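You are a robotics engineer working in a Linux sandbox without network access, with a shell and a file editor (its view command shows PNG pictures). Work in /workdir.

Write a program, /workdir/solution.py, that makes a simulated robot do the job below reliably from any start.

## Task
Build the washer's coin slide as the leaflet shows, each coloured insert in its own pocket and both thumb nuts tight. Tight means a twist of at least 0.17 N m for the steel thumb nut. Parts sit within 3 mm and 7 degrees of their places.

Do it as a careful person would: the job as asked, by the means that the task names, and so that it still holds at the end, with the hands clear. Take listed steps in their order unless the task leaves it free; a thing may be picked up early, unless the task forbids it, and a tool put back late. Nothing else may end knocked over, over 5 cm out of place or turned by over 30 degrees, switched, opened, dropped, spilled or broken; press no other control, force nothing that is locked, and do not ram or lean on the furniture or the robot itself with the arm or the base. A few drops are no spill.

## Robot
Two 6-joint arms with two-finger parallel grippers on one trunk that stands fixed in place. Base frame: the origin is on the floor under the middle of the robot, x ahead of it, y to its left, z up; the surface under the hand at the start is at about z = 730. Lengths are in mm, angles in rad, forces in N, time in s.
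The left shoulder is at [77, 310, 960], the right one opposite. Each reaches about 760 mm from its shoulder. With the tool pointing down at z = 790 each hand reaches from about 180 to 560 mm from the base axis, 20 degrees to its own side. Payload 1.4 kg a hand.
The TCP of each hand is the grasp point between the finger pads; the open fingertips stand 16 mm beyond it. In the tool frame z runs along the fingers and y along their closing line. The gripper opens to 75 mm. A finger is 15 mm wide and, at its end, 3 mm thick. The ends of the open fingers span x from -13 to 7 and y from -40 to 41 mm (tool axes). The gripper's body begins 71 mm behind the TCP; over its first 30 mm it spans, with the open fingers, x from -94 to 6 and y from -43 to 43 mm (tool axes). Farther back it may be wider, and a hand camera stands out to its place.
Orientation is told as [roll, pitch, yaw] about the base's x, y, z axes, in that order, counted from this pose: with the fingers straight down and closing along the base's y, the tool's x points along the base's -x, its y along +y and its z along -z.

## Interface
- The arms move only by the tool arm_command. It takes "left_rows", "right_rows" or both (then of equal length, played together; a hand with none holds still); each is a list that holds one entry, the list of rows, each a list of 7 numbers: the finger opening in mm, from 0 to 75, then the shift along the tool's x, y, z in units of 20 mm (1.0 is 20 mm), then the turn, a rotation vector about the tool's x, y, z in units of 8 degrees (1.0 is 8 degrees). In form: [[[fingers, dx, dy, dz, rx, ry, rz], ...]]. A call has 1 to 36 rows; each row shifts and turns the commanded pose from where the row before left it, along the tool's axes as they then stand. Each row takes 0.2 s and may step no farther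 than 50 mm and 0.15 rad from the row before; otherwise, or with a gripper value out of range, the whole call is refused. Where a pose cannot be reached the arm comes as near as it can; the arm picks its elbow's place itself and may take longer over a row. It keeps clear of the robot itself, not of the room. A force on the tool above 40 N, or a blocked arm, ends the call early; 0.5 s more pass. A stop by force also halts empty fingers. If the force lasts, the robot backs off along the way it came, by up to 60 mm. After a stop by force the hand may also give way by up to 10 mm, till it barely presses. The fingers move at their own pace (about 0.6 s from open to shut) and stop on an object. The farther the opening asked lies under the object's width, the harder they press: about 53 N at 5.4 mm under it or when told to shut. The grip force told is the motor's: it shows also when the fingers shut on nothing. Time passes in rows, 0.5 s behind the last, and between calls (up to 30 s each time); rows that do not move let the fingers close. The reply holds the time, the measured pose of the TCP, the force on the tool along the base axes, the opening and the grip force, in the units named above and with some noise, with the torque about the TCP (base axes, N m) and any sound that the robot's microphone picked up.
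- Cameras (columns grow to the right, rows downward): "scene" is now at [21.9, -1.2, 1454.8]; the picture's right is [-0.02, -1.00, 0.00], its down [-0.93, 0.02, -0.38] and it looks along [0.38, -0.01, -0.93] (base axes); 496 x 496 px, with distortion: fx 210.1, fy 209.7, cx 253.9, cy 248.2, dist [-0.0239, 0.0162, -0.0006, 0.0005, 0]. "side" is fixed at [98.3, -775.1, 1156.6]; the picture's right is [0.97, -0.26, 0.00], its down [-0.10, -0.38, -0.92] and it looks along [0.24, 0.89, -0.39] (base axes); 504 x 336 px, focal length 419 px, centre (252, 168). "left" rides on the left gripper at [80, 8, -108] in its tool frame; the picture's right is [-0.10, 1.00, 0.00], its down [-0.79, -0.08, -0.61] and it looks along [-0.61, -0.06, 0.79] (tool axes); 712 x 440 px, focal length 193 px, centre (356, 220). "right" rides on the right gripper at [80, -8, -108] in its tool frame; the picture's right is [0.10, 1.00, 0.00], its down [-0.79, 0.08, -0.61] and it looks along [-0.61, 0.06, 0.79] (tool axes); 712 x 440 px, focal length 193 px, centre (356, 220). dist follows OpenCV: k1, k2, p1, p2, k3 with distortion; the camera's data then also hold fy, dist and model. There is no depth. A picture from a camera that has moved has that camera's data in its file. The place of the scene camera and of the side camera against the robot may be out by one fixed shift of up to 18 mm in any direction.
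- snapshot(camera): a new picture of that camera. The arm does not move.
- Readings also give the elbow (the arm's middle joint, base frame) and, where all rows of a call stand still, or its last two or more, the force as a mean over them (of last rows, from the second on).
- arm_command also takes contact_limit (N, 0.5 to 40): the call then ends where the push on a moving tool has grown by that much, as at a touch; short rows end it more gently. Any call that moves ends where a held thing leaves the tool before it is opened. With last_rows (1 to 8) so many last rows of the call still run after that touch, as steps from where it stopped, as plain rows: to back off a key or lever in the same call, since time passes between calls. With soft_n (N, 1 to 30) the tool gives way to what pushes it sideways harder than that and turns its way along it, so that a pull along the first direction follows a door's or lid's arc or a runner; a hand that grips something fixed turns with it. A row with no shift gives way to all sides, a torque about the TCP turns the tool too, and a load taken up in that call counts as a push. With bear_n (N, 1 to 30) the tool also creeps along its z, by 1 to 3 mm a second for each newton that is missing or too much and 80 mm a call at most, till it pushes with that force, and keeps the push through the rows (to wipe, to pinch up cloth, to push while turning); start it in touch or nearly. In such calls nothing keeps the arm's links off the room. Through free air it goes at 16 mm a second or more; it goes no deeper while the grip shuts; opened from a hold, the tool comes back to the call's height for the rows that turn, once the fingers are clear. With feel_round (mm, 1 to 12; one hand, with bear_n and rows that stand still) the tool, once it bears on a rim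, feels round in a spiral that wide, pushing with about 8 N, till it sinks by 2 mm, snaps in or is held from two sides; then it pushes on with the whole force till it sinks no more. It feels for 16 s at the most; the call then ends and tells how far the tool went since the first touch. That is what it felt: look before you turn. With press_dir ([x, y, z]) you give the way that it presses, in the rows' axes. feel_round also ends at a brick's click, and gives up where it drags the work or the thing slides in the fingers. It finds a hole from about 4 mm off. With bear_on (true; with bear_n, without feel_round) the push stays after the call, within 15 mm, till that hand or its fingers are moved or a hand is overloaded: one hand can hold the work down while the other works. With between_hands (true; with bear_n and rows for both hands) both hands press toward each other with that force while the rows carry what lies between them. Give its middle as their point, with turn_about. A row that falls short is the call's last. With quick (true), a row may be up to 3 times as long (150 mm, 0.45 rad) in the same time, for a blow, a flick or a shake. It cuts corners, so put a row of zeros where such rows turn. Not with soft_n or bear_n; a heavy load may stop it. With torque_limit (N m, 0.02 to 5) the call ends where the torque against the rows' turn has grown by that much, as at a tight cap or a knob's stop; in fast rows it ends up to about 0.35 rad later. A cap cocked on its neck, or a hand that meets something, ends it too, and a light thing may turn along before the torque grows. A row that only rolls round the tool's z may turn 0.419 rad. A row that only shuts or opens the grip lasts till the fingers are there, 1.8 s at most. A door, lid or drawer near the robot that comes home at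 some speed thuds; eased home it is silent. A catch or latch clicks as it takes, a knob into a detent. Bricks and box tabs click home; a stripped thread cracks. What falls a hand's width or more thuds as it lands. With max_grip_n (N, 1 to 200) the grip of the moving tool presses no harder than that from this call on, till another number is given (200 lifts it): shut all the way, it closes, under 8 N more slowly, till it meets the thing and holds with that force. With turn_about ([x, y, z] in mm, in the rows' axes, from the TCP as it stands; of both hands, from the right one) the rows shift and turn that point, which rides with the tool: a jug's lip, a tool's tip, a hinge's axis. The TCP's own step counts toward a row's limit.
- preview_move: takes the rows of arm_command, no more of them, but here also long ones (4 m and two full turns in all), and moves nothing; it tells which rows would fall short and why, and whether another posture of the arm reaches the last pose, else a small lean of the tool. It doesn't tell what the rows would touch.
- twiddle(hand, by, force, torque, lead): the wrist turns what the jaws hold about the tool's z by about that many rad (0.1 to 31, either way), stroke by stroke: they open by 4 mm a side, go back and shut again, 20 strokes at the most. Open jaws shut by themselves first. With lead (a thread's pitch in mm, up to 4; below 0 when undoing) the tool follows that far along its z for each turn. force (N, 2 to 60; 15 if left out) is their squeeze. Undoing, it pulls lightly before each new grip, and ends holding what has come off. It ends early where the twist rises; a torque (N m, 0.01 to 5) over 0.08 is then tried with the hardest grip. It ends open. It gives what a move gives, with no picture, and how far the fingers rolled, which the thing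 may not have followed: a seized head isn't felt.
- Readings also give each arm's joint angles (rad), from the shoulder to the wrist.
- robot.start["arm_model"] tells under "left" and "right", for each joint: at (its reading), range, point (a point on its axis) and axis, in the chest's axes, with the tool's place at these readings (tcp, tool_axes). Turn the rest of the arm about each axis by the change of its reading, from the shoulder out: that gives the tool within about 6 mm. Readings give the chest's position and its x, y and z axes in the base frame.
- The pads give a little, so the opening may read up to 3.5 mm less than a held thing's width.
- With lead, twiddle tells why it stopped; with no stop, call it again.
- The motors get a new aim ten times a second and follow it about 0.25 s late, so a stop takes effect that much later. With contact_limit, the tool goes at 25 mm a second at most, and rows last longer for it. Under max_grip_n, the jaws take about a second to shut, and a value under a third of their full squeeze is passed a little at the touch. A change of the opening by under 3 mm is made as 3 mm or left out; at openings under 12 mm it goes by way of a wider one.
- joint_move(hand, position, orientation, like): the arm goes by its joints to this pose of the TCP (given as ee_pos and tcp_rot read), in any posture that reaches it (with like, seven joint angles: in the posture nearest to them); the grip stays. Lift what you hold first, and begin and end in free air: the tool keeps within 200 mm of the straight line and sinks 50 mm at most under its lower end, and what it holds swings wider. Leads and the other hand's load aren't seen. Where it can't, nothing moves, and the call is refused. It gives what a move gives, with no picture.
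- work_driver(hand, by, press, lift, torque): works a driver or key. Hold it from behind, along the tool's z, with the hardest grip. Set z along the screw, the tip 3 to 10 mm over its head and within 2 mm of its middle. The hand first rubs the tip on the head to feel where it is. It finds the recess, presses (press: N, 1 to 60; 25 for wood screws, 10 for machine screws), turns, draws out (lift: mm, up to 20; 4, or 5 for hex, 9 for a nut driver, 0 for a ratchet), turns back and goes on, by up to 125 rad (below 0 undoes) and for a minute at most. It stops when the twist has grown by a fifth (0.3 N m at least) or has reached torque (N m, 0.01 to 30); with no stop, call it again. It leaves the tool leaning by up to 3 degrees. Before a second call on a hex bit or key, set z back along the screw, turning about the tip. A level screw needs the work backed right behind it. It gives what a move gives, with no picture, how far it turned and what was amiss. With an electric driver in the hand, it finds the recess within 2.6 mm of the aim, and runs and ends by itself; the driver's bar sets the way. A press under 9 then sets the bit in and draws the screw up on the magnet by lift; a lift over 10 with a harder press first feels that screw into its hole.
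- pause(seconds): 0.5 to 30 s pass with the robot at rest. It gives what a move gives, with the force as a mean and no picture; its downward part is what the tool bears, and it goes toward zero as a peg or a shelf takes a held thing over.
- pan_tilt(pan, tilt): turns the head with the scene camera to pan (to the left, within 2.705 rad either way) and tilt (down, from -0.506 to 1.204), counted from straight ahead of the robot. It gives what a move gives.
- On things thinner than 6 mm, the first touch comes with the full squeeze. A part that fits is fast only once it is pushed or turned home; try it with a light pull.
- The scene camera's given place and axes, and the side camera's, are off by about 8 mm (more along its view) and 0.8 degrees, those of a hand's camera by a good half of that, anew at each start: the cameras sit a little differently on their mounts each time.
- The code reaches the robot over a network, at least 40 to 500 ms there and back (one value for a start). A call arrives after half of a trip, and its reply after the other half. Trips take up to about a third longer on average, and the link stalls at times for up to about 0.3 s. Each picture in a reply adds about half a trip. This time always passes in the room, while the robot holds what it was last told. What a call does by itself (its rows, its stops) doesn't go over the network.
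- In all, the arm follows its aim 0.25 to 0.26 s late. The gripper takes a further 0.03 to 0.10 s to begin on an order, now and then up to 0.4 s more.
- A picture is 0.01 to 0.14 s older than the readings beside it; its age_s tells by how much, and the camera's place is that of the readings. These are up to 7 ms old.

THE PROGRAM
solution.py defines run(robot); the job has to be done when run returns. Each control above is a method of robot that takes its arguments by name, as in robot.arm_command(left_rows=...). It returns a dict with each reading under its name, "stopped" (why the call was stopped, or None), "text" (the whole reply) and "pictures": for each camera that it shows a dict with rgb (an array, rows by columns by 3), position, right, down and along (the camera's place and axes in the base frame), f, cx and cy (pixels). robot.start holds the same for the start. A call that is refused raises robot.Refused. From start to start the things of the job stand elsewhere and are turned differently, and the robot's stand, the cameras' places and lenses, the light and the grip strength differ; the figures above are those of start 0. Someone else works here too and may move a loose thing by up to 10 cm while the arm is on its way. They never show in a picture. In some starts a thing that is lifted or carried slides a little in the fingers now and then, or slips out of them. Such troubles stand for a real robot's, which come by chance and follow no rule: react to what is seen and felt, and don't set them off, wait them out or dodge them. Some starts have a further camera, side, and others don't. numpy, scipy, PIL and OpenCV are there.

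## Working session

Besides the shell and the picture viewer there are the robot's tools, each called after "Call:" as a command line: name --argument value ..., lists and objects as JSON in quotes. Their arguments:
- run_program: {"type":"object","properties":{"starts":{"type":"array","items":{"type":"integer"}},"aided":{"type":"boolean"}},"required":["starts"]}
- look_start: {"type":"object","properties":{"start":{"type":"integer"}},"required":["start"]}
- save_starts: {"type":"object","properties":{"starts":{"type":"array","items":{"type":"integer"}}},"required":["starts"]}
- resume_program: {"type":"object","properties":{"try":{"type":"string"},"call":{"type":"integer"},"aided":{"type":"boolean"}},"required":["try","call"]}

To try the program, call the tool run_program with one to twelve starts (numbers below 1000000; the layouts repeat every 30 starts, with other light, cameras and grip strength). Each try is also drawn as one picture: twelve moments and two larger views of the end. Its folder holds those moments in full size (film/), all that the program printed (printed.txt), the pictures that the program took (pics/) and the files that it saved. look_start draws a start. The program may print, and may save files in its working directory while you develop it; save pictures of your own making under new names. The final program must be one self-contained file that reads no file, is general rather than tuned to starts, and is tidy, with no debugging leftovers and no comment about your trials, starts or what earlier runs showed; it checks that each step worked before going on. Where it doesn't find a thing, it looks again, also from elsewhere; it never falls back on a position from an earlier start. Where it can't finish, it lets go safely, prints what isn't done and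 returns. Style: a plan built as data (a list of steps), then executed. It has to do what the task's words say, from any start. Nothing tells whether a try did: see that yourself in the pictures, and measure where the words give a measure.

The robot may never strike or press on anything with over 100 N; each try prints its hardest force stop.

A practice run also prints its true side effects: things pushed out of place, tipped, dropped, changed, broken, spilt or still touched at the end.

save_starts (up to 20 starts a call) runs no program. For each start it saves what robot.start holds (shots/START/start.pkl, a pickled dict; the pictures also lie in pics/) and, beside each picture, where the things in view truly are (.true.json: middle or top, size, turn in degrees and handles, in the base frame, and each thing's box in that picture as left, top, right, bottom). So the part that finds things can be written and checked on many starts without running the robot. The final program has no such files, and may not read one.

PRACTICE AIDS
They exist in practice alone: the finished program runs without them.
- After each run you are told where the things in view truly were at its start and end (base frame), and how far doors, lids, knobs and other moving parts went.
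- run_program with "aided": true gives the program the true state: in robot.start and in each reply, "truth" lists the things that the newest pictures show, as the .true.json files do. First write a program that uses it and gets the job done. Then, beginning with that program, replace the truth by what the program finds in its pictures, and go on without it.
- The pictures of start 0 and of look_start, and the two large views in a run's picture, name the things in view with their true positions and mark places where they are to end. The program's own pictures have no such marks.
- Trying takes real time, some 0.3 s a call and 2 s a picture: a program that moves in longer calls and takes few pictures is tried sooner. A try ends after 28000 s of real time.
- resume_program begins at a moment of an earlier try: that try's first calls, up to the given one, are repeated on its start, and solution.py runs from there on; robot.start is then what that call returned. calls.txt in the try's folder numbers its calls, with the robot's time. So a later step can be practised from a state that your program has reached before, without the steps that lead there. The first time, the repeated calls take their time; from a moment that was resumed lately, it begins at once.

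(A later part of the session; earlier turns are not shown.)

```bash
cd /workdir && cat src/j_work.py
```

```text
# ---------------------------------------------------------------- handling parts

LIGHT_GRIP, GRIP, FIRM_GRIP = 12, 35, 60
GLIMPSED, RECOGNISED = 0.17, 0.23
PROBES = raised(np.vstack([circle(0, 0, *ring) for ring in ((0, 3), (1.3, 5), (2.3, 6))]), 0)
TIME_ALLOWED = 5000.0


def between_pads(kind, T, grasp, tool):
    """The pose that a part at T takes as the fingers close on it."""
    normal = facing(kind, grasp[:3, 1])[0]
    pivot = apply(T, kind.middle - normal * ((kind.middle - grasp[:3, 3]) @ normal))
    shift = tool[:3, 1] * ((tool[:3, 3] - pivot) @ tool[:3, 1])
    return nudged(T, np.r_[shift, np.cross(T[:3, :3] @ normal, tool[:3, 1])], pivot)


def surroundings(point, reach):
    x, y = point[:2]
    return max(x - reach, TABLE[0] - 5), x + reach, y - reach, y + reach


class Handler(Bench):
    """Picks parts up and puts them down, with the hand's camera watching each stage."""

    def look(self, arm):
        picture = arm.snapshot()
        self.localise(arm, picture)
        arm.model.trust(picture)
        return picture

    def closeup(self, part, pictures, colour_weight=0.0, terrain=BARE):
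        """Colour counts for little here, as the gripper's shadow falls on the part."""
        return Closeup(part.kind, pictures, part.middle(), 14, self.bodies(part), terrain, self.seats(part.kind),
                       colour_weight)

    def inspect(self, part):
        """Looks at a part from near by and from several sides; tells whether it is there."""
        point, kind = part.middle(), part.kind
        points = point + raised(circle(0, 0, 10 + 0.5 * kind.radius, 6), 4)
        pictures = []
        for count, rise in ((4, 0), (3, 8), (3, 16)):
            lowest = rise + 20 + 0.8 * kind.radius + max(point[2], 0)
            pictures += self.survey(self.arm_for(point), points, pictures, count, lowest)
            closeup = self.closeup(part, pictures, 0.15, self.terrain(part))
            options = closeup.rest(part.T), closeup.rest(closeup.home_in(part.T, 2.0)), closeup.search()
            found = closeup.either_way(max(options, key=lambda p: p.fit))
            note("inspect", kind.name, part.fit, found.fit, "lead", found.lead, found.middle() - part.middle(), part.T[2, :3], found.T[2, :3], pictures[-count:], found)
            if found.fit < GLIMPSED or found.fit > RECOGNISED and found.lead > (1.5 if kind in INSERTS else 1.1):
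                break
        if found.fit < RECOGNISED:
            self.phantoms.append((kind, point))
            return False
        part.T, part.doubt, part.fit = found.T, found.doubt, found.fit
        part.certain = part.inspected = np.linalg.norm(found.middle() - point) < 12
        return True

    def refit(self, part, pictures, spread):
        """Brings a resting part's pose in line with new pictures."""
        sliding = doubts(np.eye(3), [1, 1, 0.3], np.array([0.2, 0.2, 0.7]) / part.kind.radius)
        closeup = self.closeup(part, pictures)
        found = closeup.track(part.T, part.doubt + spread ** 2 * sliding, part.doubt + 12 * sliding)
        note("refit", part.kind.name, found.fit, found.middle() - part.middle(), pictures, found)
        if found.fit > GLIMPSED:
            part.T, part.doubt = found.T, found.doubt
        return found.fit

    def reach_for(self, move):
        """Brings the open fingers down beside a part; gives the height from which they came."""
        arm, part, gap = move.arm, move.part, move.gaps[0]
        self.use(arm)
        arm.recommand()
        arm.opening = min(move.width + 2 * gap, FULL_OPENING)
        terrain, tool = self.terrain(), part.T @ move.grasp
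        rise = max(terrain.depth(tool[None], gripper_points(round(arm.opening), arm.hand), 2)[0], 0) + 7
        arm.travel(pose((rise + 8) * UP) @ tool, terrain, 7)
        picture = self.look(arm)
        least = GLIMPSED / 2 * picture.shows(picture.project(part.middle())) if part.inspected else GLIMPSED
        if self.refit(part, [picture], 1.5) < least:
            raise Mishap("the %s is not there" % part.kind.name)
        note("over", arm.miss(pose((rise + 8) * UP) @ part.T @ move.grasp, TIP * UP))
        tolerances = np.r_[1.3 + np.abs(tool[:2, 1]) * (gap - NARROW_GAP) / 4, 2.5, 0.03, 0.03, 0.03]
        arm.line(pose(rise * UP) @ part.T @ move.grasp)
        arm.settle(pose(rise * UP) @ part.T @ move.grasp, TIP * UP, tolerances, 5)
        if abs(arm.miss(pose(rise * UP) @ part.T @ move.grasp, TIP * UP)[:3] @ tool[:3, 1]) > gap:
            raise Mishap("the fingers did not get over the " + part.kind.name)
        arm.line(pose(UP) @ part.T @ move.grasp, 6.0)
        tolerances[2] = 1.3
        for _ in range(4):
            self.refit(part, [self.look(arm)], 0.7)
            miss = arm.miss(part.T @ move.grasp, TIP * UP)
            note("at", miss)
            if np.abs(miss / tolerances).max() < 1.3 or abs(miss[:3] @ tool[:3, 1]) > gap + 4:
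                break
            arm.settle(part.T @ move.grasp, TIP * UP, tolerances, 2)
        if np.abs(arm.miss(part.T @ move.grasp, TIP * UP) / tolerances).max() > 3.5:
            raise Mishap("the fingers did not get down beside the " + part.kind.name)
        return rise

    def pick(self, move):
        arm, part, kind = move.arm, move.part, move.part.kind
        rise = self.reach_for(move)
        arm.grip(0, max_grip_n=FIRM_GRIP if kind.weight else GRIP)
        note("width", arm.width, move.width, arm.reply[arm.hand + "_grip_force"])
        if not facing(kind, move.grasp[:3, 1])[1] - 3.5 < arm.width < move.width + 2:
            raise Mishap("the fingers missed the " + kind.name)
        part.resting, part.origin, arm.held = False, part.T, part
        part.in_view = inv(arm.tool() @ arm.model.mount) @ between_pads(kind, part.T, move.grasp, arm.tool())
        picture = self.look(arm)
        part.T = between_pads(kind, part.T, move.grasp, arm.tool())
        level = np.array([UP, arm.tool()[:3, 1], np.cross(UP, arm.tool()[:3, 1])]).T
        found = self.closeup(part, [picture]).align(part.T, doubts(level, [0.3, 0.4, 1.2], [0.006, 0.02, 0.006]))
        note("closed", found.fit, (found.middle() - part.middle()) @ level, twist_between(found.T, part.T, part.middle())[3:] @ level, [picture], found)
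        part.in_view = part.as_gripped = inv(picture.pose) @ found.T
        arm.load = kind.weight, apply(arm.carried(), [kind.balance, 0, 6])
        goal = pose((rise + 12) * UP) @ arm.tool()
        arm.line(goal, 9.0, False)
        note("lifted", arm.miss(goal, TIP * UP))
        if arm.miss(goal, TIP * UP)[2] > rise + 8:
            arm.held, part.resting = None, True
            raise Mishap("the %s is stuck" % kind.name)

    def check_hold(self, move):
        """Looks where the hand is, and whether the held part has slid in the fingers."""
        arm, part = move.arm, move.part
        picture = self.look(arm)
        part.T, axes = picture.pose @ part.in_view, arm.tool()[:3, :3]
        closeup, still = self.closeup(part, [picture]), doubts(axes, [0.15, 0.1, 0.15], [0.002, 0.004, 0.002])
        leverage = np.ptp(apply(part.T, part.kind.points) @ np.cross(UP, axes[:, 1]))
        sliding = doubts(axes, [3, 0.3, 3], [0.006, min(0.002 * leverage, 0.1), 0.006])
        found = max(closeup.track(part.T, still, sliding), closeup.align(picture.pose @ part.as_gripped, still),
                    key=lambda p: p.fit)
        note("hold", found.fit, [picture], found)
        if apart(found, part.T) > 0.8:
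            note("SLID", twist_between(found.T, part.T, part.middle()))
            part.T, part.in_view = found.T, inv(picture.pose) @ found.T
        slide = twist_between(arm.carried() @ move.grasp, HOME, TIP * UP)
        if move.square and (np.linalg.norm(slide[:3]) > 8 or np.linalg.norm(slide[3:]) > 14 * DEG):
            raise Mishap("the %s slid too far in the fingers" % part.kind.name)

    def lower(self, move, seat, rims):
        """Carries the held part over its seat, and feels it in past the rims that it meets at the given heights.

        Each time that it lands on a rim, the next spot is tried, offset against the way that the part drifted."""
        arm, kind = move.arm, move.part.kind
        depth = move.target[2, 3] - seat[2, 3]
        lowest = kind.middle + seat[2, :3] * (apply(seat, kind.points)[:, 2].min() - apply(seat, kind.middle)[2])
        offset, spot = 0.3 * unit((arm.model.foot - seat[:3, 3]) * [1, 1, 0]), PROBES[0]
        tolerances = np.r_[0.5, 0.5, 1.5, 0.02, 0.02, min(0.02, 0.8 / kind.radius)]
        tolerances *= 1 if move.final else np.array([6, 6, 1, 1.5, 1.5, 4])

        def aim(height):
            return pose(offset + spot + height * UP) @ seat @ inv(arm.carried()), apply(arm.carried(), lowest)

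        def hover(height):
            for _ in range(5):
                self.check_hold(move)
                note("hover", arm.miss(*aim(height)))
                if np.abs(arm.miss(*aim(height)) / tolerances).max() < 1.3:
                    break
                if arm.strayed(aim(height)[0]):
                    arm.line(aim(height + 2)[0], 4.0)
                arm.settle(*aim(height), tolerances, 3)

        arm.travel(aim(rims[0] + 25)[0], self.terrain(), 7 + kind.radius / 8)
        self.check_hold(move)
        note("arrive", arm.miss(*aim(rims[0] + 25)))
        arm.line(aim(rims[0] + 6)[0], 6.0)
        hover(rims[0] + 4)
        ahead, untried = rims, list(PROBES[1:])
        while ahead:
            rim = ahead[0]
            arm.nudge(*aim(max(rim - 7, depth - 1.5)), tolerances, False, 1.5)
            self.check_hold(move)
            landing = offset + spot - arm.miss(*aim(rim))[:3]
            note("down", np.r_[landing, -arm.miss(*aim(rim))[3:]], offset, spot)
            if not move.final or landing[2] < -min(3, rim - depth - 1):
                ahead = ahead[1:]
            elif untried:
                offset, spot = np.clip(offset + 0.45 * (spot - landing), -2.5, 2.5) * [1, 1, 0], untried.pop(0)
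                ahead = [other for other in rims if other < rim + landing[2] + 6]
                arm.nudge(*aim(ahead[0] + 4), tolerances, False)
                hover(ahead[0] + 4)
            else:
                raise Mishap("the %s did not go in" % kind.name)
        if rims[-1] - 7 > depth or kind.weight or landing[2] > 2.5:
            arm.load = NO_LOAD
            arm.line(aim(depth - 1)[0], 5.0, False)
            self.check_hold(move)
            note("seated", arm.miss(*aim(depth)))

    def let_go(self, arm, opening):
        """Opens the fingers and lifts them clear."""
        arm.held, arm.load = None, NO_LOAD
        arm.grip(min(opening, FULL_OPENING))
        rise = max(self.terrain().depth(arm.tool()[None], arm.points(), 1)[0], 5) + 15
        arm.line(pose(rise * UP) @ arm.tool(), 8.0, False)

    def put(self, move, step=None):
        arm, part, middle = move.arm, move.part, move.part.kind.middle
        seat = move.target
        if move.final:
            seat = pose((apply(step.goal(self.parts), middle) - apply(seat, middle)) * UP) @ seat
        self.lower(move, seat, step.rims if move.final else [0])
        part.resting, part.T, part.doubt = True, seat, doubts(np.eye(3), [1, 1, 1.5], [0.02] * 3)
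        self.let_go(arm, move.width + 2 * move.gaps[1])
        part.fit = self.refit(part, [self.look(arm)], 1.0)
        turned_over = part.kind.lookalikes and (part.origin[2, :3] @ seat[2, :3] < 0.8 or part.origin[2, 3] < -5)
        part.certain = part.fit > 0.25 and is_at(part, seat) and not turned_over
        note("placed", twist_between(part.T, seat, part.middle()))

    def free_hand(self, arm):
        """Sets down what the hand still holds, and opens it."""
        if arm.held:
            arm.grip(0)
        try:
            if arm.held and arm.width > 2:
                move = plan_rest(arm, self.terrain())
                note("REST", move.cost, move.target[:3, 3])
                if np.isfinite(move.cost):
                    return self.put(move)
                arm.line(pose(self.terrain().depth(arm.tool()[None], arm.points())[0] * UP) @ arm.tool(), 6.0, False)
        except Mishap:
            pass
        if arm.held:
            arm.held.T = arm.tool() @ arm.carried()
        self.let_go(arm, arm.opening or arm.width + 2 * NARROW_GAP)

    def find_again(self, part):
        """Looks for a part where it was last, and then all around there; all over, if it may never have been there."""
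        was_there = part.certain or part.in_view is not None
        if not (part.resting and self.inspect(part)):
            self.parts.remove(part)
            self.search_region(surroundings(part.middle(), 115 + part.kind.radius) if was_there else SCATTER)


# ---------------------------------------------------------------- screwing a nut down

FRICTION_TORQUE = 0.14


class Screwing:
    """Turns a nut down its stud stroke by stroke: first with a light grip, and near its seat firmly and slowly."""

    def __init__(self, handler, nut):
        arms = sorted(handler.arms, key=lambda arm: arm is not handler.active)
        self.handler, self.nut, self.axis, self.bias = handler, nut, nut.middle(), np.zeros(3)
        self.arm, self.grasp, self.angle = plan_strokes(nut, arms, handler.terrain(nut))
        note("STROKES", self.arm.hand, self.angle / DEG, self.grasp[2, :3])
        self.unseen = 0

    def gap(self):
        return self.nut.T[2, 3] - NUT_SEAT

    def sight(self):
        """Sees how far down its stud the nut is."""
        nut, picture = self.nut, self.handler.look(self.arm)
        closeup, doubt = self.handler.closeup(nut, [picture]), doubts(np.eye(3), [0.3, 0.3, 1], [0.01] * 3)
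        found = max((closeup.align(pose([*self.axis[:2], z]), doubt, 1.2) for z in np.arange(NUT_SEAT, STUD_TOP, 1.2)),
                    key=lambda p: p.fit)
        note("nut", found.fit, found.T[:3, 3] - [*nut.T[:2, 3], 52], [picture], found)
        self.unseen = 0 if found.fit > 0.2 else self.unseen + 1
        if self.unseen > 2:
            raise Mishap("the nut is not on its stud")
        if not self.unseen:
            nut.T = pose([*self.axis[:2], found.T[2, 3]])

    def approach(self):
        arm = self.arm
        self.handler.use(arm)
        arm.recommand()
        arm.opening = NUT_OPENING
        arm.travel(pose(25 * UP) @ self.nut.T @ self.grasp, self.handler.terrain(), 7)
        self.sight()
        arm.line(self.nut.T @ self.grasp)

    def turn(self, start, angle, pace, **options):
        """Turns the nut from a pose of the tool; tells whether it went all the way."""
        sunk = min(NUT_PITCH * angle / (2 * math.pi), self.gap())
        end = nudged(start, np.r_[-max(sunk, 0) * UP, -angle * UP], self.axis)
        done = self.arm.swing(end, self.axis, -angle, pace, **options)
        self.nut.T = pose(-sunk * done * UP) @ self.nut.T
        note("stroke", done, self.arm.reply[self.arm.hand + "_grip_force"], self.arm.width, self.twist(), self.arm.miss(end, TIP * UP))
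        if self.arm.width < 15:
            raise Mishap("the nut is not between the fingers")
        return done

    def stroke(self, force, pace, **options):
        """Grips the nut, turns it and comes back open; tells whether it turned freely."""
        arm = self.arm
        arm.settle(self.nut.T @ self.grasp, TIP * UP, np.array([3, 3, 3, 0.06, 0.06, 0.2]), 2)
        start = self.nut.T @ self.grasp
        done = self.turn(start, self.angle, pace, grip=0, max_grip_n=force, **options)
        free = done and self.twist() < FRICTION_TORQUE
        if not free:
            arm.grip(NUT_OPENING)
        turned = wrap(-twist_between(arm.tool(), start, self.axis)[5] - self.angle / 2) + self.angle / 2
        arm.swing(pose(self.bias) @ self.nut.T @ self.grasp, self.axis, turned, 46.0, grip=NUT_OPENING)
        miss = arm.miss(self.nut.T @ self.grasp, TIP * UP)
        note("back", miss)
        self.bias = np.clip(self.bias + 0.5 * miss[:3], -8, 8)
        return free

    def twist(self):
        return self.arm.reply[self.arm.hand + "_ft_torque"][2]

    def pull_tight(self, torque):
        """Winds the wrist up against the nut, a few degrees at a time; tells whether the nut took the torque."""
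        arm, turned = self.arm, 0.0
        arm.settle(self.nut.T @ self.grasp, TIP * UP, np.array([1.5, 1.5, 1.5, 0.04, 0.04, 0.2]), 3)
        arm.grip(0, max_grip_n=FIRM_GRIP)
        start = arm.tool()
        for angle in np.minimum(np.arange(4, 16), 9) * DEG:
            self.turn(arm.tool(), angle, 5.0)
            turned = -twist_between(arm.tool(), start, self.axis)[5]
            tight = self.twist() > torque + FRICTION_TORQUE
            if tight:
                self.handler.report("the nut holds against %.2f N m" % self.twist())
            if tight or turned + 2 * angle > self.angle:
                break
        arm.follow([arm.q], 8.0)
        arm.swing(self.nut.T @ self.grasp, self.axis, turned, 20.0, grip=NUT_OPENING)
        return tight

    def tighten(self, torque):
        self.approach()
        for count in range(int(14 * 2 * math.pi / self.angle)):
            if self.gap() > 0.7:
                free = self.stroke(LIGHT_GRIP, 46.0)
            else:
                free = self.stroke(FIRM_GRIP, 20.0, torque_limit=torque)
            if not free or count % 3 == 2:
                self.sight()
            if not free and self.gap() < 1.5 and self.pull_tight(torque):
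                return self.handler.let_go(self.arm, NUT_OPENING)
        raise Mishap("the nut did not come tight")


# ---------------------------------------------------------------- carrying out steps

class Builder(Handler):
    """Brings each part to its place, by as many moves as it takes."""

    def choose(self, step):
        """The loose part for a step: one that is there already, else the one that is easiest to take."""
        for bounds in (SCATTER, NEAR_TABLE, SCATTER, None):
            parts = [part for part in self.loose() if part.kind is step.kind]
            if parts:
                return max(parts, key=lambda p: 2 * step.holds(p, self.parts) + abs(p.T[2, 2]) + p.fit)
            if bounds:
                self.search_region(bounds)
        raise Unfinished("no loose %s is to be seen" % step.kind.name)

    def next_move(self, part, step):
        """A move of the part toward its place or, if there is none, of a loose part that is in the way."""
        goals = step.goals(self.parts)
        move = plan_move(part, goals, self.arms, self.terrain(part))
        if np.isfinite(move.cost):
            return move

        def distance(point):
            return min(np.linalg.norm(point - apply(T, part.kind.middle)) for T in (part.T, goals[0][0]))

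        def aside(other):
            terrain = self.terrain(other)
            places = [T for T in free_places(other, terrain, 100) if distance(T[:3, 3]) > 110]
            return plan_move(other, [(T, 1 - T[2, 2]) for T in places], self.arms, terrain, False)

        others = [p for p in self.loose() if p is not part and not p.kind.weight and distance(p.middle()) < 90]
        others.sort(key=lambda p: distance(p.middle()))
        blocking = (p for p in others if np.isfinite(plan_move(part, goals, self.arms, self.terrain(part, p)).cost))
        for move in itertools.chain(map(aside, blocking), [plan_escape(part, self.arms, self.terrain(part))],
                                    map(aside, others)):
            if np.isfinite(move.cost):
                return move
        raise Mishap("there is no way to take the " + part.kind.name)

    def make(self, move, step):
        arm, tool = move.arm, move.part.T @ move.grasp
        note("MOVE", move.part.kind.name, arm.hand, move.part.middle(), move.final, move.square, move.cost, move.width, tool[2, :3], (move.target @ move.grasp)[2, :3])
        self.pick(move)
        if move.square:
            self.put(move, step)
        else:
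            self.check_hold(move)
            self.free_hand(arm)

    def carry_out(self, step):
        for _ in range(24):
            if self.clock() > TIME_ALLOWED:
                break
            part = self.choose(step)
            try:
                if not (part.certain and part.resting):
                    self.find_again(part)
                elif step.holds(part, self.parts):
                    if step.torque:
                        part.T = pose([*step.place[:2, 3], part.T[2, 3]])
                        Screwing(self, part).tighten(step.torque)
                    part.built_in = step
                    return self.report("the %s is in place" % step.kind.name)
                else:
                    move = self.next_move(part, step)
                    part = move.part
                    self.make(move, step)
            except Mishap as mishap:
                note("MISHAP", mishap)
                self.report("%s; trying again" % mishap)
                self.active.failures.append(self.active.tool())
                self.free_hand(self.active)
                self.find_again(part)
        raise Unfinished("the %s would not go to its place" % step.kind.name)

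    def review(self, steps):
        """Looks over the parts that the steps built in; those that are not in place count as loose again."""
        parts = [part for part in self.parts if part.built_in in steps]
        points = np.array([part.middle() + 8 * UP for part in parts])
        pictures = self.survey(self.arm_for(points.mean(0)), points, [], 3, 120)
        for part in parts:
            part.doubt = doubts(np.eye(3), [0.5] * 3, [0.01] * 3)
            part.certain = self.refit(part, pictures, 0.5) > GLIMPSED
        for part in parts:
            if not (part.certain and part.built_in.holds(part, self.parts)):
                self.report("the %s needs a closer look" % part.kind.name)
                part.built_in, part.certain = None, False

    def complete(self, steps):
        for _ in range(3):
            for step in self.undone(steps):
                self.carry_out(step)
            self.review(steps)
            if not self.undone(steps):
                return
        for step in self.undone(steps):
            self.carry_out(step)

    def stand_clear(self):
        if self.active:
            if self.active.held or not self.active.opening:
                self.free_hand(self.active)
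            self.park(self.active)
```

```bash
cd /workdir && cat src/k_steps.py src/x_dev.py; sed -n 329,376p solution.py; sed -n 498,636p solution.py; ls runs/033_start87
```

```text
# ---------------------------------------------------------------- the job, as the leaflet shows it

class Step:
    """A part and its place, in the work frame or on a part built in before.

    On its way in it passes rims, at these heights above its seat; it may be let go of up to drop mm above.
    With a torque (N m), it is then screwed down."""

    def __init__(self, kind, place, rims, drop, turn=UPRIGHT, on=None, torque=0.0):
        self.kind, self.rims, self.drop, self.on, self.torque = kind, rims, drop, on, torque
        self.place = pose(place, turn)

    def goal(self, parts):
        for part in parts:
            if part.built_in and part.kind is self.on:
                return levelled(part.kind, part.T) @ self.place
        return self.place

    def goals(self, parts):
        """Poses at which the part may be let go of, each with its cost."""
        return [(pose(height * UP) @ spun_level(self.kind, self.goal(parts)), height / 8)
                for height in np.linspace(0, self.drop, 4 if self.drop else 1)]

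    def seats(self, parts):
        """Poses at which the part counts as placed; a nut may be anywhere along its thread."""
        return [pose(-depth * UP) @ self.goal(parts) for depth in ((0, 3, 6) if self.torque else (0,))]

    def holds(self, part, parts):
        return any(is_at(part, seat) for seat in self.seats(parts))


POCKET_FLOOR = 3.0
POCKETS = [(7, 19, BLACK), (53, 19, YELLOW), (7, 0, BLUE), (53, 0, GREEN), (7, -19, YELLOW), (53, -19, BLACK)]
INNER_STEPS = [*(Step(ROLLER, (x, y, FLOOR_Z), [25], 15) for x, y in PINS),
               Step(CARRIER, (0, -56.5, FLOOR_Z), [18, 9], 5.5, rz(-QUARTER)),
               Step(RATCHET, (-41, 0, POCKET_FLOOR), [10], 4, on=CARRIER),
               *(Step(SPRING, (x, 69 + 21.5, FLOOR_Z + 7.5), [26, 13], 3, ON_FACE) for x in (19.1, -19.1)),
               *(Step(kind, (x, y, POCKET_FLOOR), [10], 4, on=CARRIER) for x, y, kind in POCKETS)]
OUTER_STEPS = [Step(COVER, (0, 26, PILLAR_TOP), [17], 0, rz(-QUARTER)),
               *(Step(NUT, (x, y, STUD_TOP - 5.5), [5.5], 0, torque=0.17) for x, y in STUDS),
               Step(PLATE, (-13.1, 0, 10), [16, 10], 6, on=COVER)]
PLAN = INNER_STEPS + OUTER_STEPS


import pickle, time
class Spy:
    """dev: wraps the robot and logs calls"""
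    def __init__(s,r): s._r=r; s.start=r.start; s.Refused=r.Refused; s.calls=[]; s.truth=r.start.get('truth'); s.arms={}
    def __getattr__(s,n):
        f=getattr(s._r,n)
        def g(**kw):
            t=time.time(); r=f(**kw)
            if isinstance(r,dict):
                s.calls.append((n,kw,{k:v for k,v in r.items() if k not in('pictures','truth')},time.time()-t))
                if r.get('truth'): s.truth=r['truth']
                if r.get('stopped') or any('out of reach' in k for k in r): print('STOP',len(s.calls),n,r.get('stopped'),[(k,v) for k,v in r.items() if 'out of reach' in k])
            return r
        return g
MOVES=[]
_send=Arm.send
def send(self,commands,**o):
    q0=self.q.copy();c0=self.command.copy();r=_send(self,commands,**o)
    MOVES.append(dict(hand=self.hand,q0=q0,c0=c0,cs=np.array(commands),q=self.q.copy(),ok=r,t=self.reply['t'],load=self.load,rd=self.reading.copy()));return r
Arm.send=send
NOTES=[];TILES=[];SPY=[]
def _zoomed(pic,bodies,p,size,n=200):
    T=pic.pose;d=np.array(p,float)-T[:3,3];D=np.linalg.norm(d);d/=D;r=unit(np.cross(d,[0,0,1.]));dn=np.cross(d,r)
    g=(np.arange(n)-n/2+.5)/n*size;X=T[:3,3]+D*d+g[None,:,None]*r+g[:,None,None]*dn
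    im=np.ascontiguousarray(pick(pic.rgb,pic.project(X),cv2.INTER_CUBIC)[...,::-1])
    for k,(s,F) in enumerate(bodies):
        Y=apply(F,Outline(pic,s,F,[b for j,b in enumerate(bodies) if j!=k]).rows[:,:3])-T[:3,3]
        for a,b in np.c_[Y@r,Y@dn]/np.maximum(Y@d,1)[:,None]*D/size*n+n/2-.5:
            if 0<a<n and 0<b<n: cv2.circle(im,(int(a*8),int(b*8)),6,((255,0,255),(0,255,0))[k],-1,cv2.LINE_AA,3)
    return im
def _fmt(x):
    if isinstance(x,np.ndarray) and x.shape==(6,): return '[%.1f %.1f %.1f|%.1f %.1f %.1f]'%(*x[:3],*x[3:]/DEG)
    if isinstance(x,np.ndarray): return '['+' '.join(('%.2f' if np.abs(x).max()<9 else '%.0f')%v for v in x.ravel())+']'
    if isinstance(x,(float,np.floating)): return '%.2f'%x
    return str(x)
def _add(t):
    NOTES.append(t);open('notes.txt','a').write(t+'\n')
def note(*w):
    w=list(w);extra=''
    if isinstance(w[-1],Part):
        part=w.pop();pics=w.pop()
        for p in pics:
            im=_zoomed(p,[part.body(),(FIXTURE,HOME)],part.middle(),part.kind.radius*2.2+30)
            cv2.putText(im,'%d %s'%(p.number,w[0]),(3,13),0,.45,(0,0,0),3);cv2.putText(im,'%d %s'%(p.number,w[0]),(3,13),0,.45,(0,255,255),1)
            TILES.append((p.number,w[0],cv2.imencode('.jpg',im,[1,92])[1]));extra+=' #%d(%.2f)'%(p.number,getattr(p,'fit',0))
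            SEEN.append((w[0],p,part.kind.name,part.T.copy()))
        extra+=_truth(part)
        if pics: TRUTHS[pics[-1].number]=SPY[0].truth
    _add('%d '%len(SPY[0].calls)+' '.join(_fmt(x) for x in w)+extra)
SEEN=[];TRUTHS={}
_NAMES={'yellow coin insert':'yellow insert','black blank insert':'black insert','blue coin insert':'blue insert','green coin insert':'green insert'}
def _frame():
    th=SPY[0].start.get('truth')
    if not th: return None
    p=[t for t in th if t['name']=='price plate'][0];R=rz((p['yaw']+90)*DEG)
    return pose(np.r_[p['centre'][:2],740]-R@[*HOLDER,0],R)
def _truth(part):
    B=_frame()
    if B is None: return ''
    c=[(np.linalg.norm(apply(inv(B),t['centre'])-part.middle()),k,t) for k,t in enumerate(SPY[0].truth) if _NAMES.get(t['name'],t['name'])==part.kind.name]
    if not c: return ''
    t=min(c)[2];return ' T'+'[%.0f %.0f %.1f]'%tuple(apply(inv(B),t['centre'])-part.middle())+' tilt%s'%t['tilt']
def dump(b):
    pics={p.number:p for _,p,_,_ in SEEN};pics.update({p.number:p for p in b.pictures})
    for p in pics.values(): p.__dict__.pop('hues',None);p.thin_edges=None
    def slim(p):
        d=dict(p.__dict__);d['rgb']=cv2.imencode('.jpg',p.rgb,[1,96,cv2.IMWRITE_JPEG_SAMPLING_FACTOR,cv2.IMWRITE_JPEG_SAMPLING_FACTOR_444])[1];d['free']=cv2.imencode('.png',p.free)[1];return d
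    pickle.dump(dict(tiles=TILES,moves=MOVES,models=[a.model.__dict__ for a in b.arms],seen=[(w,p.number,k,T) for w,p,k,T in SEEN],pics={n:slim(p) for n,p in pics.items()},survey=[p.number for p in b.pictures],
        parts=[(p.kind.name,p.T,p.fit,bool(p.built_in)) for p in b.parts],obstacles=[T for _,T in b.obstacles],printed=b.printed,calls=[(n,r) for n,_,r,_ in SPY[0].calls],times=[c[3] for c in SPY[0].calls],truths=TRUTHS),open('log.pkl','wb'))
# ---------------------------------------------------------------- the work place
# The work frame has its origin on the board, midway between the two studs; x points away from the robot.

BOARD_HEIGHT, DECK_TOP = 740.0, 851.0
TABLE_Z, FLOOR_Z = -10.0, 20.0
BOARD = (-230.0, 110.0, -355.0, 305.0)
TABLE = (-257.0, 460.0, -620.0, 580.0)
PLINTH = (-62.0, 62.0, -139.0, 109.0)
HOUSING = (-49.0, 49.0, -126.0, 100.6)
PINS = [(38.6, 30.0), (38.6, -30.0), (-38.6, 30.0), (-38.6, -30.0)]
STUDS = [(40.0, 0.0), (-40.0, 0.0)]
PILLAR_TOP, STUD_TOP = 46.2, 63.5
HOLDER = (-121.8, -290.3)
LABELS = [(-225.1, -211.0, -85.2, 35.0, 0.0), (-60.3, -51.0, -50.2, 20.1, 7.9)]


def fixture_shape():
    """The board with its wooden rests, and the housing on its green plinth."""
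    shape = Shape(6.0).box(*BOARD, TABLE_Z, 0).rim(*LABELS[0])
    shape.spacing = 3.5
    for y in (-210.2, -290.2):
        shape.box(-69.6, 49.8, y - 18.8, y + 18.8, 0, 7.8)
        for x in (-60, -10, 40):
            shape.rim(x - 4.8, x + 4.8, y - 13.8, y + 13.8, 7.8)
    x, y = HOLDER
    for side in (-1, 1):
        shape.box(*sorted((x + side * 3.1, x + side * 9.1)), y - 28.1, y + 28.1, 0, 11.6)
        shape.box(x - 3.1, x + 3.1, *sorted((y + side * 22.1, y + side * 28.1)), 0, 11.6, edges=("high",))
    for x0, x1, y in ((-195, -105, 141.8), (-195, -105, 239.8), (-200, -133.2, 33.0), (-200, -133.2, -107.1)):
        shape.box(x0, x1, y - 3.8, y + 3.8, 0, 7.6)
    shape.box(*PLINTH, 0, 7.9).rim(*LABELS[1]).box(*HOUSING, 7.9, FLOOR_Z)
    shape.box(-49, 49, 92.4, 100.6, FLOOR_Z, 46.0).box(-6.2, 6.2, 21.7, 33.3, FLOOR_Z, 28.8)
    for side in (-1, 1):
        shape.box(*sorted((side * 30.4, side * 36.6)), -126.0, -51.4, FLOOR_Z, 29.0)
    shape.spacing = 2.5
    for x, y in PINS:
        shape.post(x, y, 2.9, FLOOR_Z, 45.0)
    for x, y in STUDS:
        shape.post(x, y, 6.85, FLOOR_Z, PILLAR_TOP).post(x, y, 2.9, PILLAR_TOP, STUD_TOP)
    for x, y in product((-29.1, -9.2, 9.2, 29.1), (52.0, 86.1)):
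        shape.box(x - 1.3, x + 1.3, y - 3, y + 3, FLOOR_Z, 27.0)
    for x, y in product((-44.0, -24.0), (143.0, 177.0, 228.0, 262.0)):
        shape.box(x - 1.3, x + 1.3, y - 3, y + 3, 0, 7.3)
    return shape


FIXTURE = fixture_shape()

# ---------------------------------------------------------------- the parts
# A part's frame has its origin under its middle, and z up as it is built in; round parts have z along their axis.

QUARTER = math.pi / 2


class Kind:
    """A sort of part.

    tint: mean and spread of its redness, blueness and brightness against the board's wood.
    rests: the ways in which it lies, each with the range of headings that look different.
    grips: pairs of faces to hold it by: the axis across them, their block, and points for the pads to aim at.
    flips: half turns that change nothing. lookalikes: turns that change little.
    weight: in N, where it counts, with the x of the point of balance."""

    def __init__(self, name, shape, tint, rests, grips, flips=(), lookalikes=(), weight=(0, 0), is_round=False,
                 middle=None):
        self.name, self.shape, self.tint, self.rests = name, shape, np.reshape(tint, (2, 3)), rests
        self.grips, (self.weight, self.balance), self.is_round = grips, weight, is_round
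        self.points = shape.skin()
        self.middle = (self.points.min(0) + self.points.max(0)) / 2 if middle is None else middle
        self.radius = np.linalg.norm(self.points - self.middle, axis=1).max()
        self.lookalikes = [self.about_middle(turn) for turn in lookalikes]
        spins = np.arange(24 if is_round else 1) * 15 * DEG
        self.symmetries = np.array([self.about_middle(turn @ rz(a)) for turn in (np.eye(3), *flips) for a in spins])

    def about_middle(self, turn):
        return pose(self.middle - turn @ self.middle, turn)

    def likeness(self, tints):
        """From 0 to 1: how well tints (..., 3) agree with the kind's."""
        return 1 / (1 + (((tints - self.tint[0]) / self.tint[1]) ** 2).sum(-1) / 6) ** 2


class Part:
    """One part, where it is, and how sure that is (the covariance of a twist about its middle).

    origin: where it was last taken from. built_in: the step that it has served.
    in_view, as_gripped: its pose in the camera's axes while it is held, now and at first."""

    def __init__(self, kind, T, doubt=None, fit=0.0):
        self.kind, self.T, self.doubt, self.fit, self.edge_fit, self.lead = kind, T, doubt, fit, fit, 1.0
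        self.resting, self.certain, self.inspected = True, False, False
        self.origin, self.built_in, self.in_view, self.as_gripped = T, None, None, None

    def body(self):
        return self.kind.shape, self.T

    def middle(self):
        return apply(self.T, self.kind.middle)


def roller_shape():
    return Shape(2.5).post(0, 0, 9, 0, 18).ring(0, 0, 3.7, 18).ring(0, 0, 3.7, 0, -1)


def carrier_shape():
    shape = Shape(3.5).box(-101, 101, -29, 29, 0, 12.8, chamfer=1.5).box(87.8, 101, -23.1, 23.1, 12.8, 33.6)
    shape.rim(-90.8, -77.1, -7, 7, 12.8).rim(-67, -15, -6.64, 6.64, 12.8)
    for x, y in product((7, 53), (-19, 0, 19)):
        shape.rim(x - 13.5, x + 13.5, y - 4.6, y + 4.6, 12.8)
    return shape


def ratchet_shape():
    """Of the teeth's ridges, only the outer two stand out in a picture."""
    shape = Shape(2.5).box(-25.5, 25.5, -6, 6, 0, 18, chamfer=1.5, edges=("low", "side"))
    for side, (x, z) in product((-1, 1), ((25.5, 18), (21, 21))):
        shape.line(np.array([side * x, -6, z]), np.array([side * x, 6, z]), UP, np.array([side, 0, 0]))
    for x in range(-21, 22, 6):
        ends = [np.array([[x - 3, y, 18], [x, y, 21], [x + 3, y, 18]], float) for y in (-6, 6)]
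        shape.solid(*ends, ())
        for end, k in product(ends, (0, 2)):
            shape.line(end[k], end[1], unit([0, end[0, 1], 0]), unit([k - 1, 0, 1]))
    return shape


def insert_shape(slotted):
    shape = Shape(2.0).box(-13, 13, -4, 4, 0, 27, chamfer=1.5)
    return shape.rim(-11.5, 11.5, -1.35, 1.35, 27) if slotted else shape


def cover_shape():
    shape = Shape(4.0).box(-71, 71, -50, 50, 0, 6).box(-39, 12.8, -8, 8, 6, 26).rim(-35.1, 8.9, -3.05, 3.05, 26)
    return shape.ring(26, 40, 3.75, 6).ring(26, -40, 3.75, 6)


def nut_shape():
    shape = Shape(2.5).post(0, 0, 7, 0, 5.6).post(0, 0, 12.3, 5.6, 16.3).ring(0, 0, 2.6, 16.3).ring(0, 0, 2.6, 0, -1)
    for rib in raised(circle(0, 0, 12.3, 10), 0):
        shape.line(rib + 5.6 * UP, rib + 16.3 * UP, unit(rib), unit(rib), 0)
    return shape


def along(axis, *places):
    return [place * np.eye(3)[axis] for place in places]


UPRIGHT, ON_FACE, ON_SIDE, ON_HEAD = np.eye(3), rx(QUARTER), ry(QUARTER), rx(math.pi)
HALF_TURN = [rz(math.pi)]
QUARTER_TURNS = [ry(k * QUARTER) for k in (1, 2, 3)]
INSERT_BLOCK, PLATE_BLOCK = (-13, 13, -4, 4, 1.5, 27), (-21.5, 21.5, -2.5, 2.5, 0, 42)

ROLLER = Kind("guide roller", roller_shape(), [-0.15, 0.25, 0.0, 0.06, 0.08, 0.2], [(UPRIGHT, 0), (ON_SIDE, math.pi)],
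              [(1, (-3.5, 3.5, -9, 9, 0, 18), along(2, 9, 12)), (2, (-7, 7, -7, 7, 0, 18), along(2, 9))],
              flips=[ON_HEAD], is_round=True)
CARRIER = Kind("coin carrier", carrier_shape(), [-0.16, 0.2, -0.3, 0.1, 0.15, 0.5], [(UPRIGHT, 2 * math.pi)],
               [(0, (87.8, 101, -23.1, 23.1, 12.8, 33.6), [(94.4, y, 21) for y in (0, 4, -4)]),
                (1, (-101, 101, -29, 29, 1.5, 12.8), [(x, 0, 6) for x in (10, 14, 6, 18, 2)])],
               lookalikes=HALF_TURN, weight=(1.9, 12))
RATCHET = Kind("ratchet bar", ratchet_shape(), [0.08, -0.45, -0.65, 0.1, 0.18, 0.38],
               [(UPRIGHT, math.pi), (ON_FACE, 2 * math.pi)],
               [(axis, (-25.5, 25.5, -6, 6, 1.5, 18.5), along(2, 11, 15, 7)) for axis in (1, 0)],
               flips=HALF_TURN, lookalikes=[ON_HEAD])
SPRING = Kind("return spring", Shape(2.5).post(0, 0, 7.5, 0, 43), [0.5, 0.14, -0.9, 0.2, 0.15, 0.3],
              [(ON_SIDE, math.pi)],
              [(1, (-3.5, 3.5, -7.5, 7.5, 0, 43), along(2, 21.5, 26, 32)),
               (2, (-6, 6, -6, 6, 0, 43), [(0, 0, 21.5), (3.5, 0, 21.5)])],
              flips=[ON_HEAD], is_round=True)
INSERTS = YELLOW, BLUE, GREEN, BLACK = [
    Kind(name + " insert", insert_shape(name != "black"), tint, [(UPRIGHT, math.pi), (ON_FACE, QUARTER)],
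         [(0, INSERT_BLOCK, along(2, 19, 14, 23)), (1, INSERT_BLOCK, along(2, 19, 14, 23)),
          (2, (-13, 13, -4, 4, 0, 27), along(2, 13.5))], flips=HALF_TURN, lookalikes=QUARTER_TURNS)
    for name, tint in (("yellow", [0.05, -0.8, -0.4, 0.1, 0.2, 0.35]), ("blue", [-0.33, 0.65, -0.8, 0.15, 0.17, 0.35]),
                       ("green", [-0.6, -0.14, -0.55, 0.15, 0.15, 0.35]),
                       ("black", [-0.06, 0.12, -1.15, 0.11, 0.14, 0.35]))]
COVER = Kind("chute cover", cover_shape(), [-0.44, 0.55, -0.1, 0.1, 0.1, 0.3], [(UPRIGHT, 2 * math.pi)],
             [(0, (-39, 12.8, -8, 8, 6, 26), [(-13.1, 0, 16)]), (1, (-39, 12.8, -8, 8, 6, 26), [(-2, 0, 16)])],
             lookalikes=HALF_TURN, weight=(1.3, -2))
NUT = Kind("thumb nut", nut_shape(), [-0.11, 0.18, -0.42, 0.11, 0.18, 0.45],
           [(UPRIGHT, 0), (ON_HEAD, 0), (ON_SIDE, 2 * math.pi), (ry(46.6 * DEG), 2 * math.pi)],
           [(1, (-4.5, 4.5, -12.3, 12.3, 5.6, 16.3), along(2, 11)), (2, (-5, 5, -5, 5, 0, 16.3), along(2, 8.15))],
           lookalikes=[ON_HEAD], is_round=True, middle=11 * UP)
PLATE = Kind("price plate", Shape(2.5).box(*PLATE_BLOCK), [-0.05, 0.14, -0.15, 0.1, 0.12, 0.3],
             [(rz(-math.pi), math.pi), (ON_FACE, QUARTER)],
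             [(1, PLATE_BLOCK, along(2, 30, 35)), (2, PLATE_BLOCK, along(2, 21)),
              (0, PLATE_BLOCK, along(2, 30, 35, 12))], lookalikes=QUARTER_TURNS)
PRICE_LETTERING = np.array(list(product(range(-16, 17), [0], range(28, 37))))

calls.txt
film
film.png
log.pkl
notes.txt
pics
printed.txt
solution.py
```

```bash
cd /workdir && grep -n "MOVE coin carrier" runs/033_start87/notes.txt; awk '/MOVE coin carrier/{f=1} f' runs/033_start87/notes.txt | cut -c1-170 | head -90
```

```text
137:161 MOVE coin carrier right [-199 -25 21] True True 1.72 13.20 [-0.48 -0.03 -0.88] [-0.61 0.00 -0.79]
161 MOVE coin carrier right [-199 -25 21] True True 1.72 13.20 [-0.48 -0.03 -0.88] [-0.61 0.00 -0.79]
164   track 0.52 0.52 [-1.2 0.0 -0.5|0.1 -0.2 0.0]
164 refit coin carrier 0.52 [-1.07 0.03 -0.33] #71(0.66) T[0 -0 1.0] tilt9
164 over [-2.4 -2.1 0.4|-0.3 0.5 -0.6]
167   track 0.56 0.56 [0.7 0.0 -0.0|0.0 -0.0 -0.2]
167 refit coin carrier 0.56 [0.59 0.05 -0.05] #72(0.64) T[-0 -0 1.1] tilt9
167 at [0.2 1.6 -1.5|0.1 -0.1 -0.1]
168 width 13.90 13.20 49.40
169 closed 0.57 [0.21 0.03 -0.60] [-0.00 -0.00 -0.00] #73(0.67) T[0 -0 0.9] tilt9
170 lifted [-1.1 1.0 0.4|0.2 -0.0 0.1]
173   track 0.54 0.55 [0.0 0.1 -0.1|-0.1 -0.2 -0.1]
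173 hold 0.54 #74(0.62) T[-1 1 1.2] tilt3
173 arrive [-11.9 -3.3 -5.1|-1.5 2.0 1.6]
175   track 0.59 0.59 [-0.3 0.1 0.3|0.0 -0.4 -0.1]
175 hold 0.59 #75(0.56) T[-1 1 0.9] tilt5
175 hover [-14.6 -9.1 -17.2|-2.7 3.3 0.4]
179   track 0.53 0.56 [-0.6 0.1 1.0|0.3 -0.4 -0.1]
179 hold 0.53 #76(0.52) T[-1 1 1.5] tilt5
179 SLID [0.1 0.0 0.5|0.2 -0.1 -0.1]
179 hover [-15.9 -9.9 -16.8|-3.0 3.4 0.5]
183   track 0.45 0.55 [-0.9 0.1 1.3|0.5 -0.5 -0.1]
183 hold 0.45 #77(0.52) T[-2 1 1.1] tilt5
183 hover [-16.4 -9.9 -15.6|-2.9 3.2 0.5]
187   track 0.35 0.52 [-1.5 0.0 1.9|0.7 -0.5 -0.0]
187 hold 0.52 #78(0.52) T[0 1 0.9] tilt5
187 SLID [-1.5 0.0 1.9|0.7 -0.5 -0.0]
187 hover [-15.5 -10.3 -17.3|-3.5 3.4 0.5]
191   track 0.54 0.54 [-0.0 0.1 0.3|0.3 -0.2 0.2]
191 hold 0.54 #79(0.51) T[0 1 1.2] tilt5
191 hover [-17.4 -11.1 -16.9|-3.4 3.4 0.3]
196   track 0.19 0.51 [-2.0 -0.2 3.8|1.2 -0.3 -0.3]
196 hold 0.51 #80(0.51) T[0 1 0.8] tilt7
196 SLID [-2.0 -0.2 3.8|1.2 -0.3 -0.3]
196 down [21.2 13.5 20.5|4.6 -3.6 -0.6] [-0.26 -0.15 0.00] [0.00 0.00 0.00]
198   track 0.24 0.55 [2.4 0.3 -3.6|-1.0 -0.7 0.4]
198 hold 0.55 #81(0.59) T[-0 1 0.5] tilt5
198 SLID [2.4 0.3 -3.6|-1.0 -0.7 0.4]
198 hover [-24.1 -16.2 -17.8|-3.2 4.1 -0.3]
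202   track 0.58 0.59 [0.1 0.1 -0.2|-0.1 -0.4 0.1]
202 hold 0.58 #82(0.52) T[-0 2 1.1] tilt3
202 hover [-20.8 -12.8 -19.2|-1.9 2.2 -0.0]
206   track 0.58 0.58 [0.2 0.1 -0.1|-0.1 -0.5 0.1]
206 hold 0.58 #83(0.54) T[-0 1 0.3] tilt2
206 hover [-22.5 -14.1 -19.9|-1.5 1.1 -0.1]
211   track 0.52 0.56 [0.8 0.1 -1.1|-0.5 -0.6 0.1]
211 hold 0.52 #84(0.53) T[1 1 -0.3] tilt5
211 SLID [-0.2 0.0 -0.5|-0.2 -0.1 0.1]
211 hover [-22.5 -13.1 -19.5|-1.7 3.8 0.0]
215   track 0.60 0.59 [0.4 0.1 0.3|0.1 -0.6 0.1]
215 hold 0.60 #85(0.54) T[-0 1 0.9] tilt4
215 hover [-23.0 -13.4 -19.1|-1.2 2.7 0.1]
220   track 0.39 0.57 [0.1 0.0 1.4|0.5 -0.7 -0.0]
220 hold 0.57 #86(0.61) T[-1 1 0.5] tilt9
220 SLID [0.1 0.0 1.4|0.5 -0.7 -0.0]
220 down [28.0 14.9 20.9|4.0 -7.9 -0.3] [-2.50 -2.50 -0.00] [0.00 0.00 0.00]
222   track 0.35 0.55 [1.1 0.1 -1.8|-0.7 -0.1 0.0]
222 hold 0.55 #87(0.61) T[-1 1 0.7] tilt6
222 SLID [1.1 0.1 -1.8|-0.7 -0.1 0.0]
222 hover [-22.6 -12.3 -17.6|-2.2 6.0 0.4]
227   track 0.57 0.57 [-0.1 0.0 0.0|-0.1 -0.2 -0.0]
227 hold 0.57 #88(0.60) T[-0 1 1.1] tilt4
227 hover [-21.4 -12.1 -18.1|-2.2 3.7 0.2]
231   track 0.57 0.61 [-0.5 0.0 0.7|0.1 -0.3 0.0]
231 hold 0.57 #89(0.61) T[-1 1 0.8] tilt3
231 hover [-21.3 -11.8 -18.1|-1.6 2.6 0.3]
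235   track 0.45 0.59 [-1.0 -0.0 1.6|0.5 -0.6 0.0]
235 hold 0.45 #90(0.53) T[-1 1 2.1] tilt3
235 hover [-23.4 -12.8 -17.7|-1.1 1.5 0.3]
240   track 0.54 0.56 [-0.4 0.0 0.7|0.1 -0.7 -0.0]
240 hold 0.54 #91(0.61) T[-1 1 1.4] tilt4
240 hover [-22.7 -12.4 -17.5|-2.0 3.2 0.3]
245   track 0.20 0.45 [-1.3 -0.2 5.0|1.2 -1.6 -0.6]
245 hold 0.45 #92(0.53) T[-2 2 1.4] tilt5
245 SLID [-1.3 -0.2 5.0|1.2 -1.6 -0.6]
245 down [22.7 10.5 20.8|2.3 -2.5 -1.1] [-2.50 -2.50 -0.00] [0.00 0.00 0.00]
247   track 0.50 0.55 [-0.8 -0.1 0.2|0.4 -0.2 0.1]
247 hold 0.50 #93(0.59) T[-2 2 1.3] tilt5
247 hover [-24.3 -12.1 -17.1|-2.2 2.2 1.0]
251   track 0.49 0.61 [-1.7 -0.0 -0.0|0.4 0.2 0.5]
251 hold 0.49 #94(0.62) T[-0 1 0.8] tilt4
251 hover [-23.9 -12.6 -18.9|-2.1 1.2 0.9]
256   track 0.20 0.49 [0.9 0.1 -3.5|-0.8 -0.4 0.5]
256 hold 0.49 #95(0.54) T[0 2 0.8] tilt5
256 SLID [0.9 0.1 -3.5|-0.8 -0.4 0.5]
256 hover [-26.9 -14.4 -18.5|-2.5 4.7 0.0]
260   track 0.53 0.53 [-0.0 0.1 0.1|0.0 -0.2 0.1]
260 hold 0.53 #96(0.54) T[-1 1 1.2] tilt4
260 hover [-25.3 -13.6 -18.9|-1.9 3.0 0.3]
264   track 0.56 0.56 [-0.2 0.1 0.4|0.1 -0.2 0.1]
264 hold 0.56 #97(0.62) T[-1 1 1.2] tilt3
```

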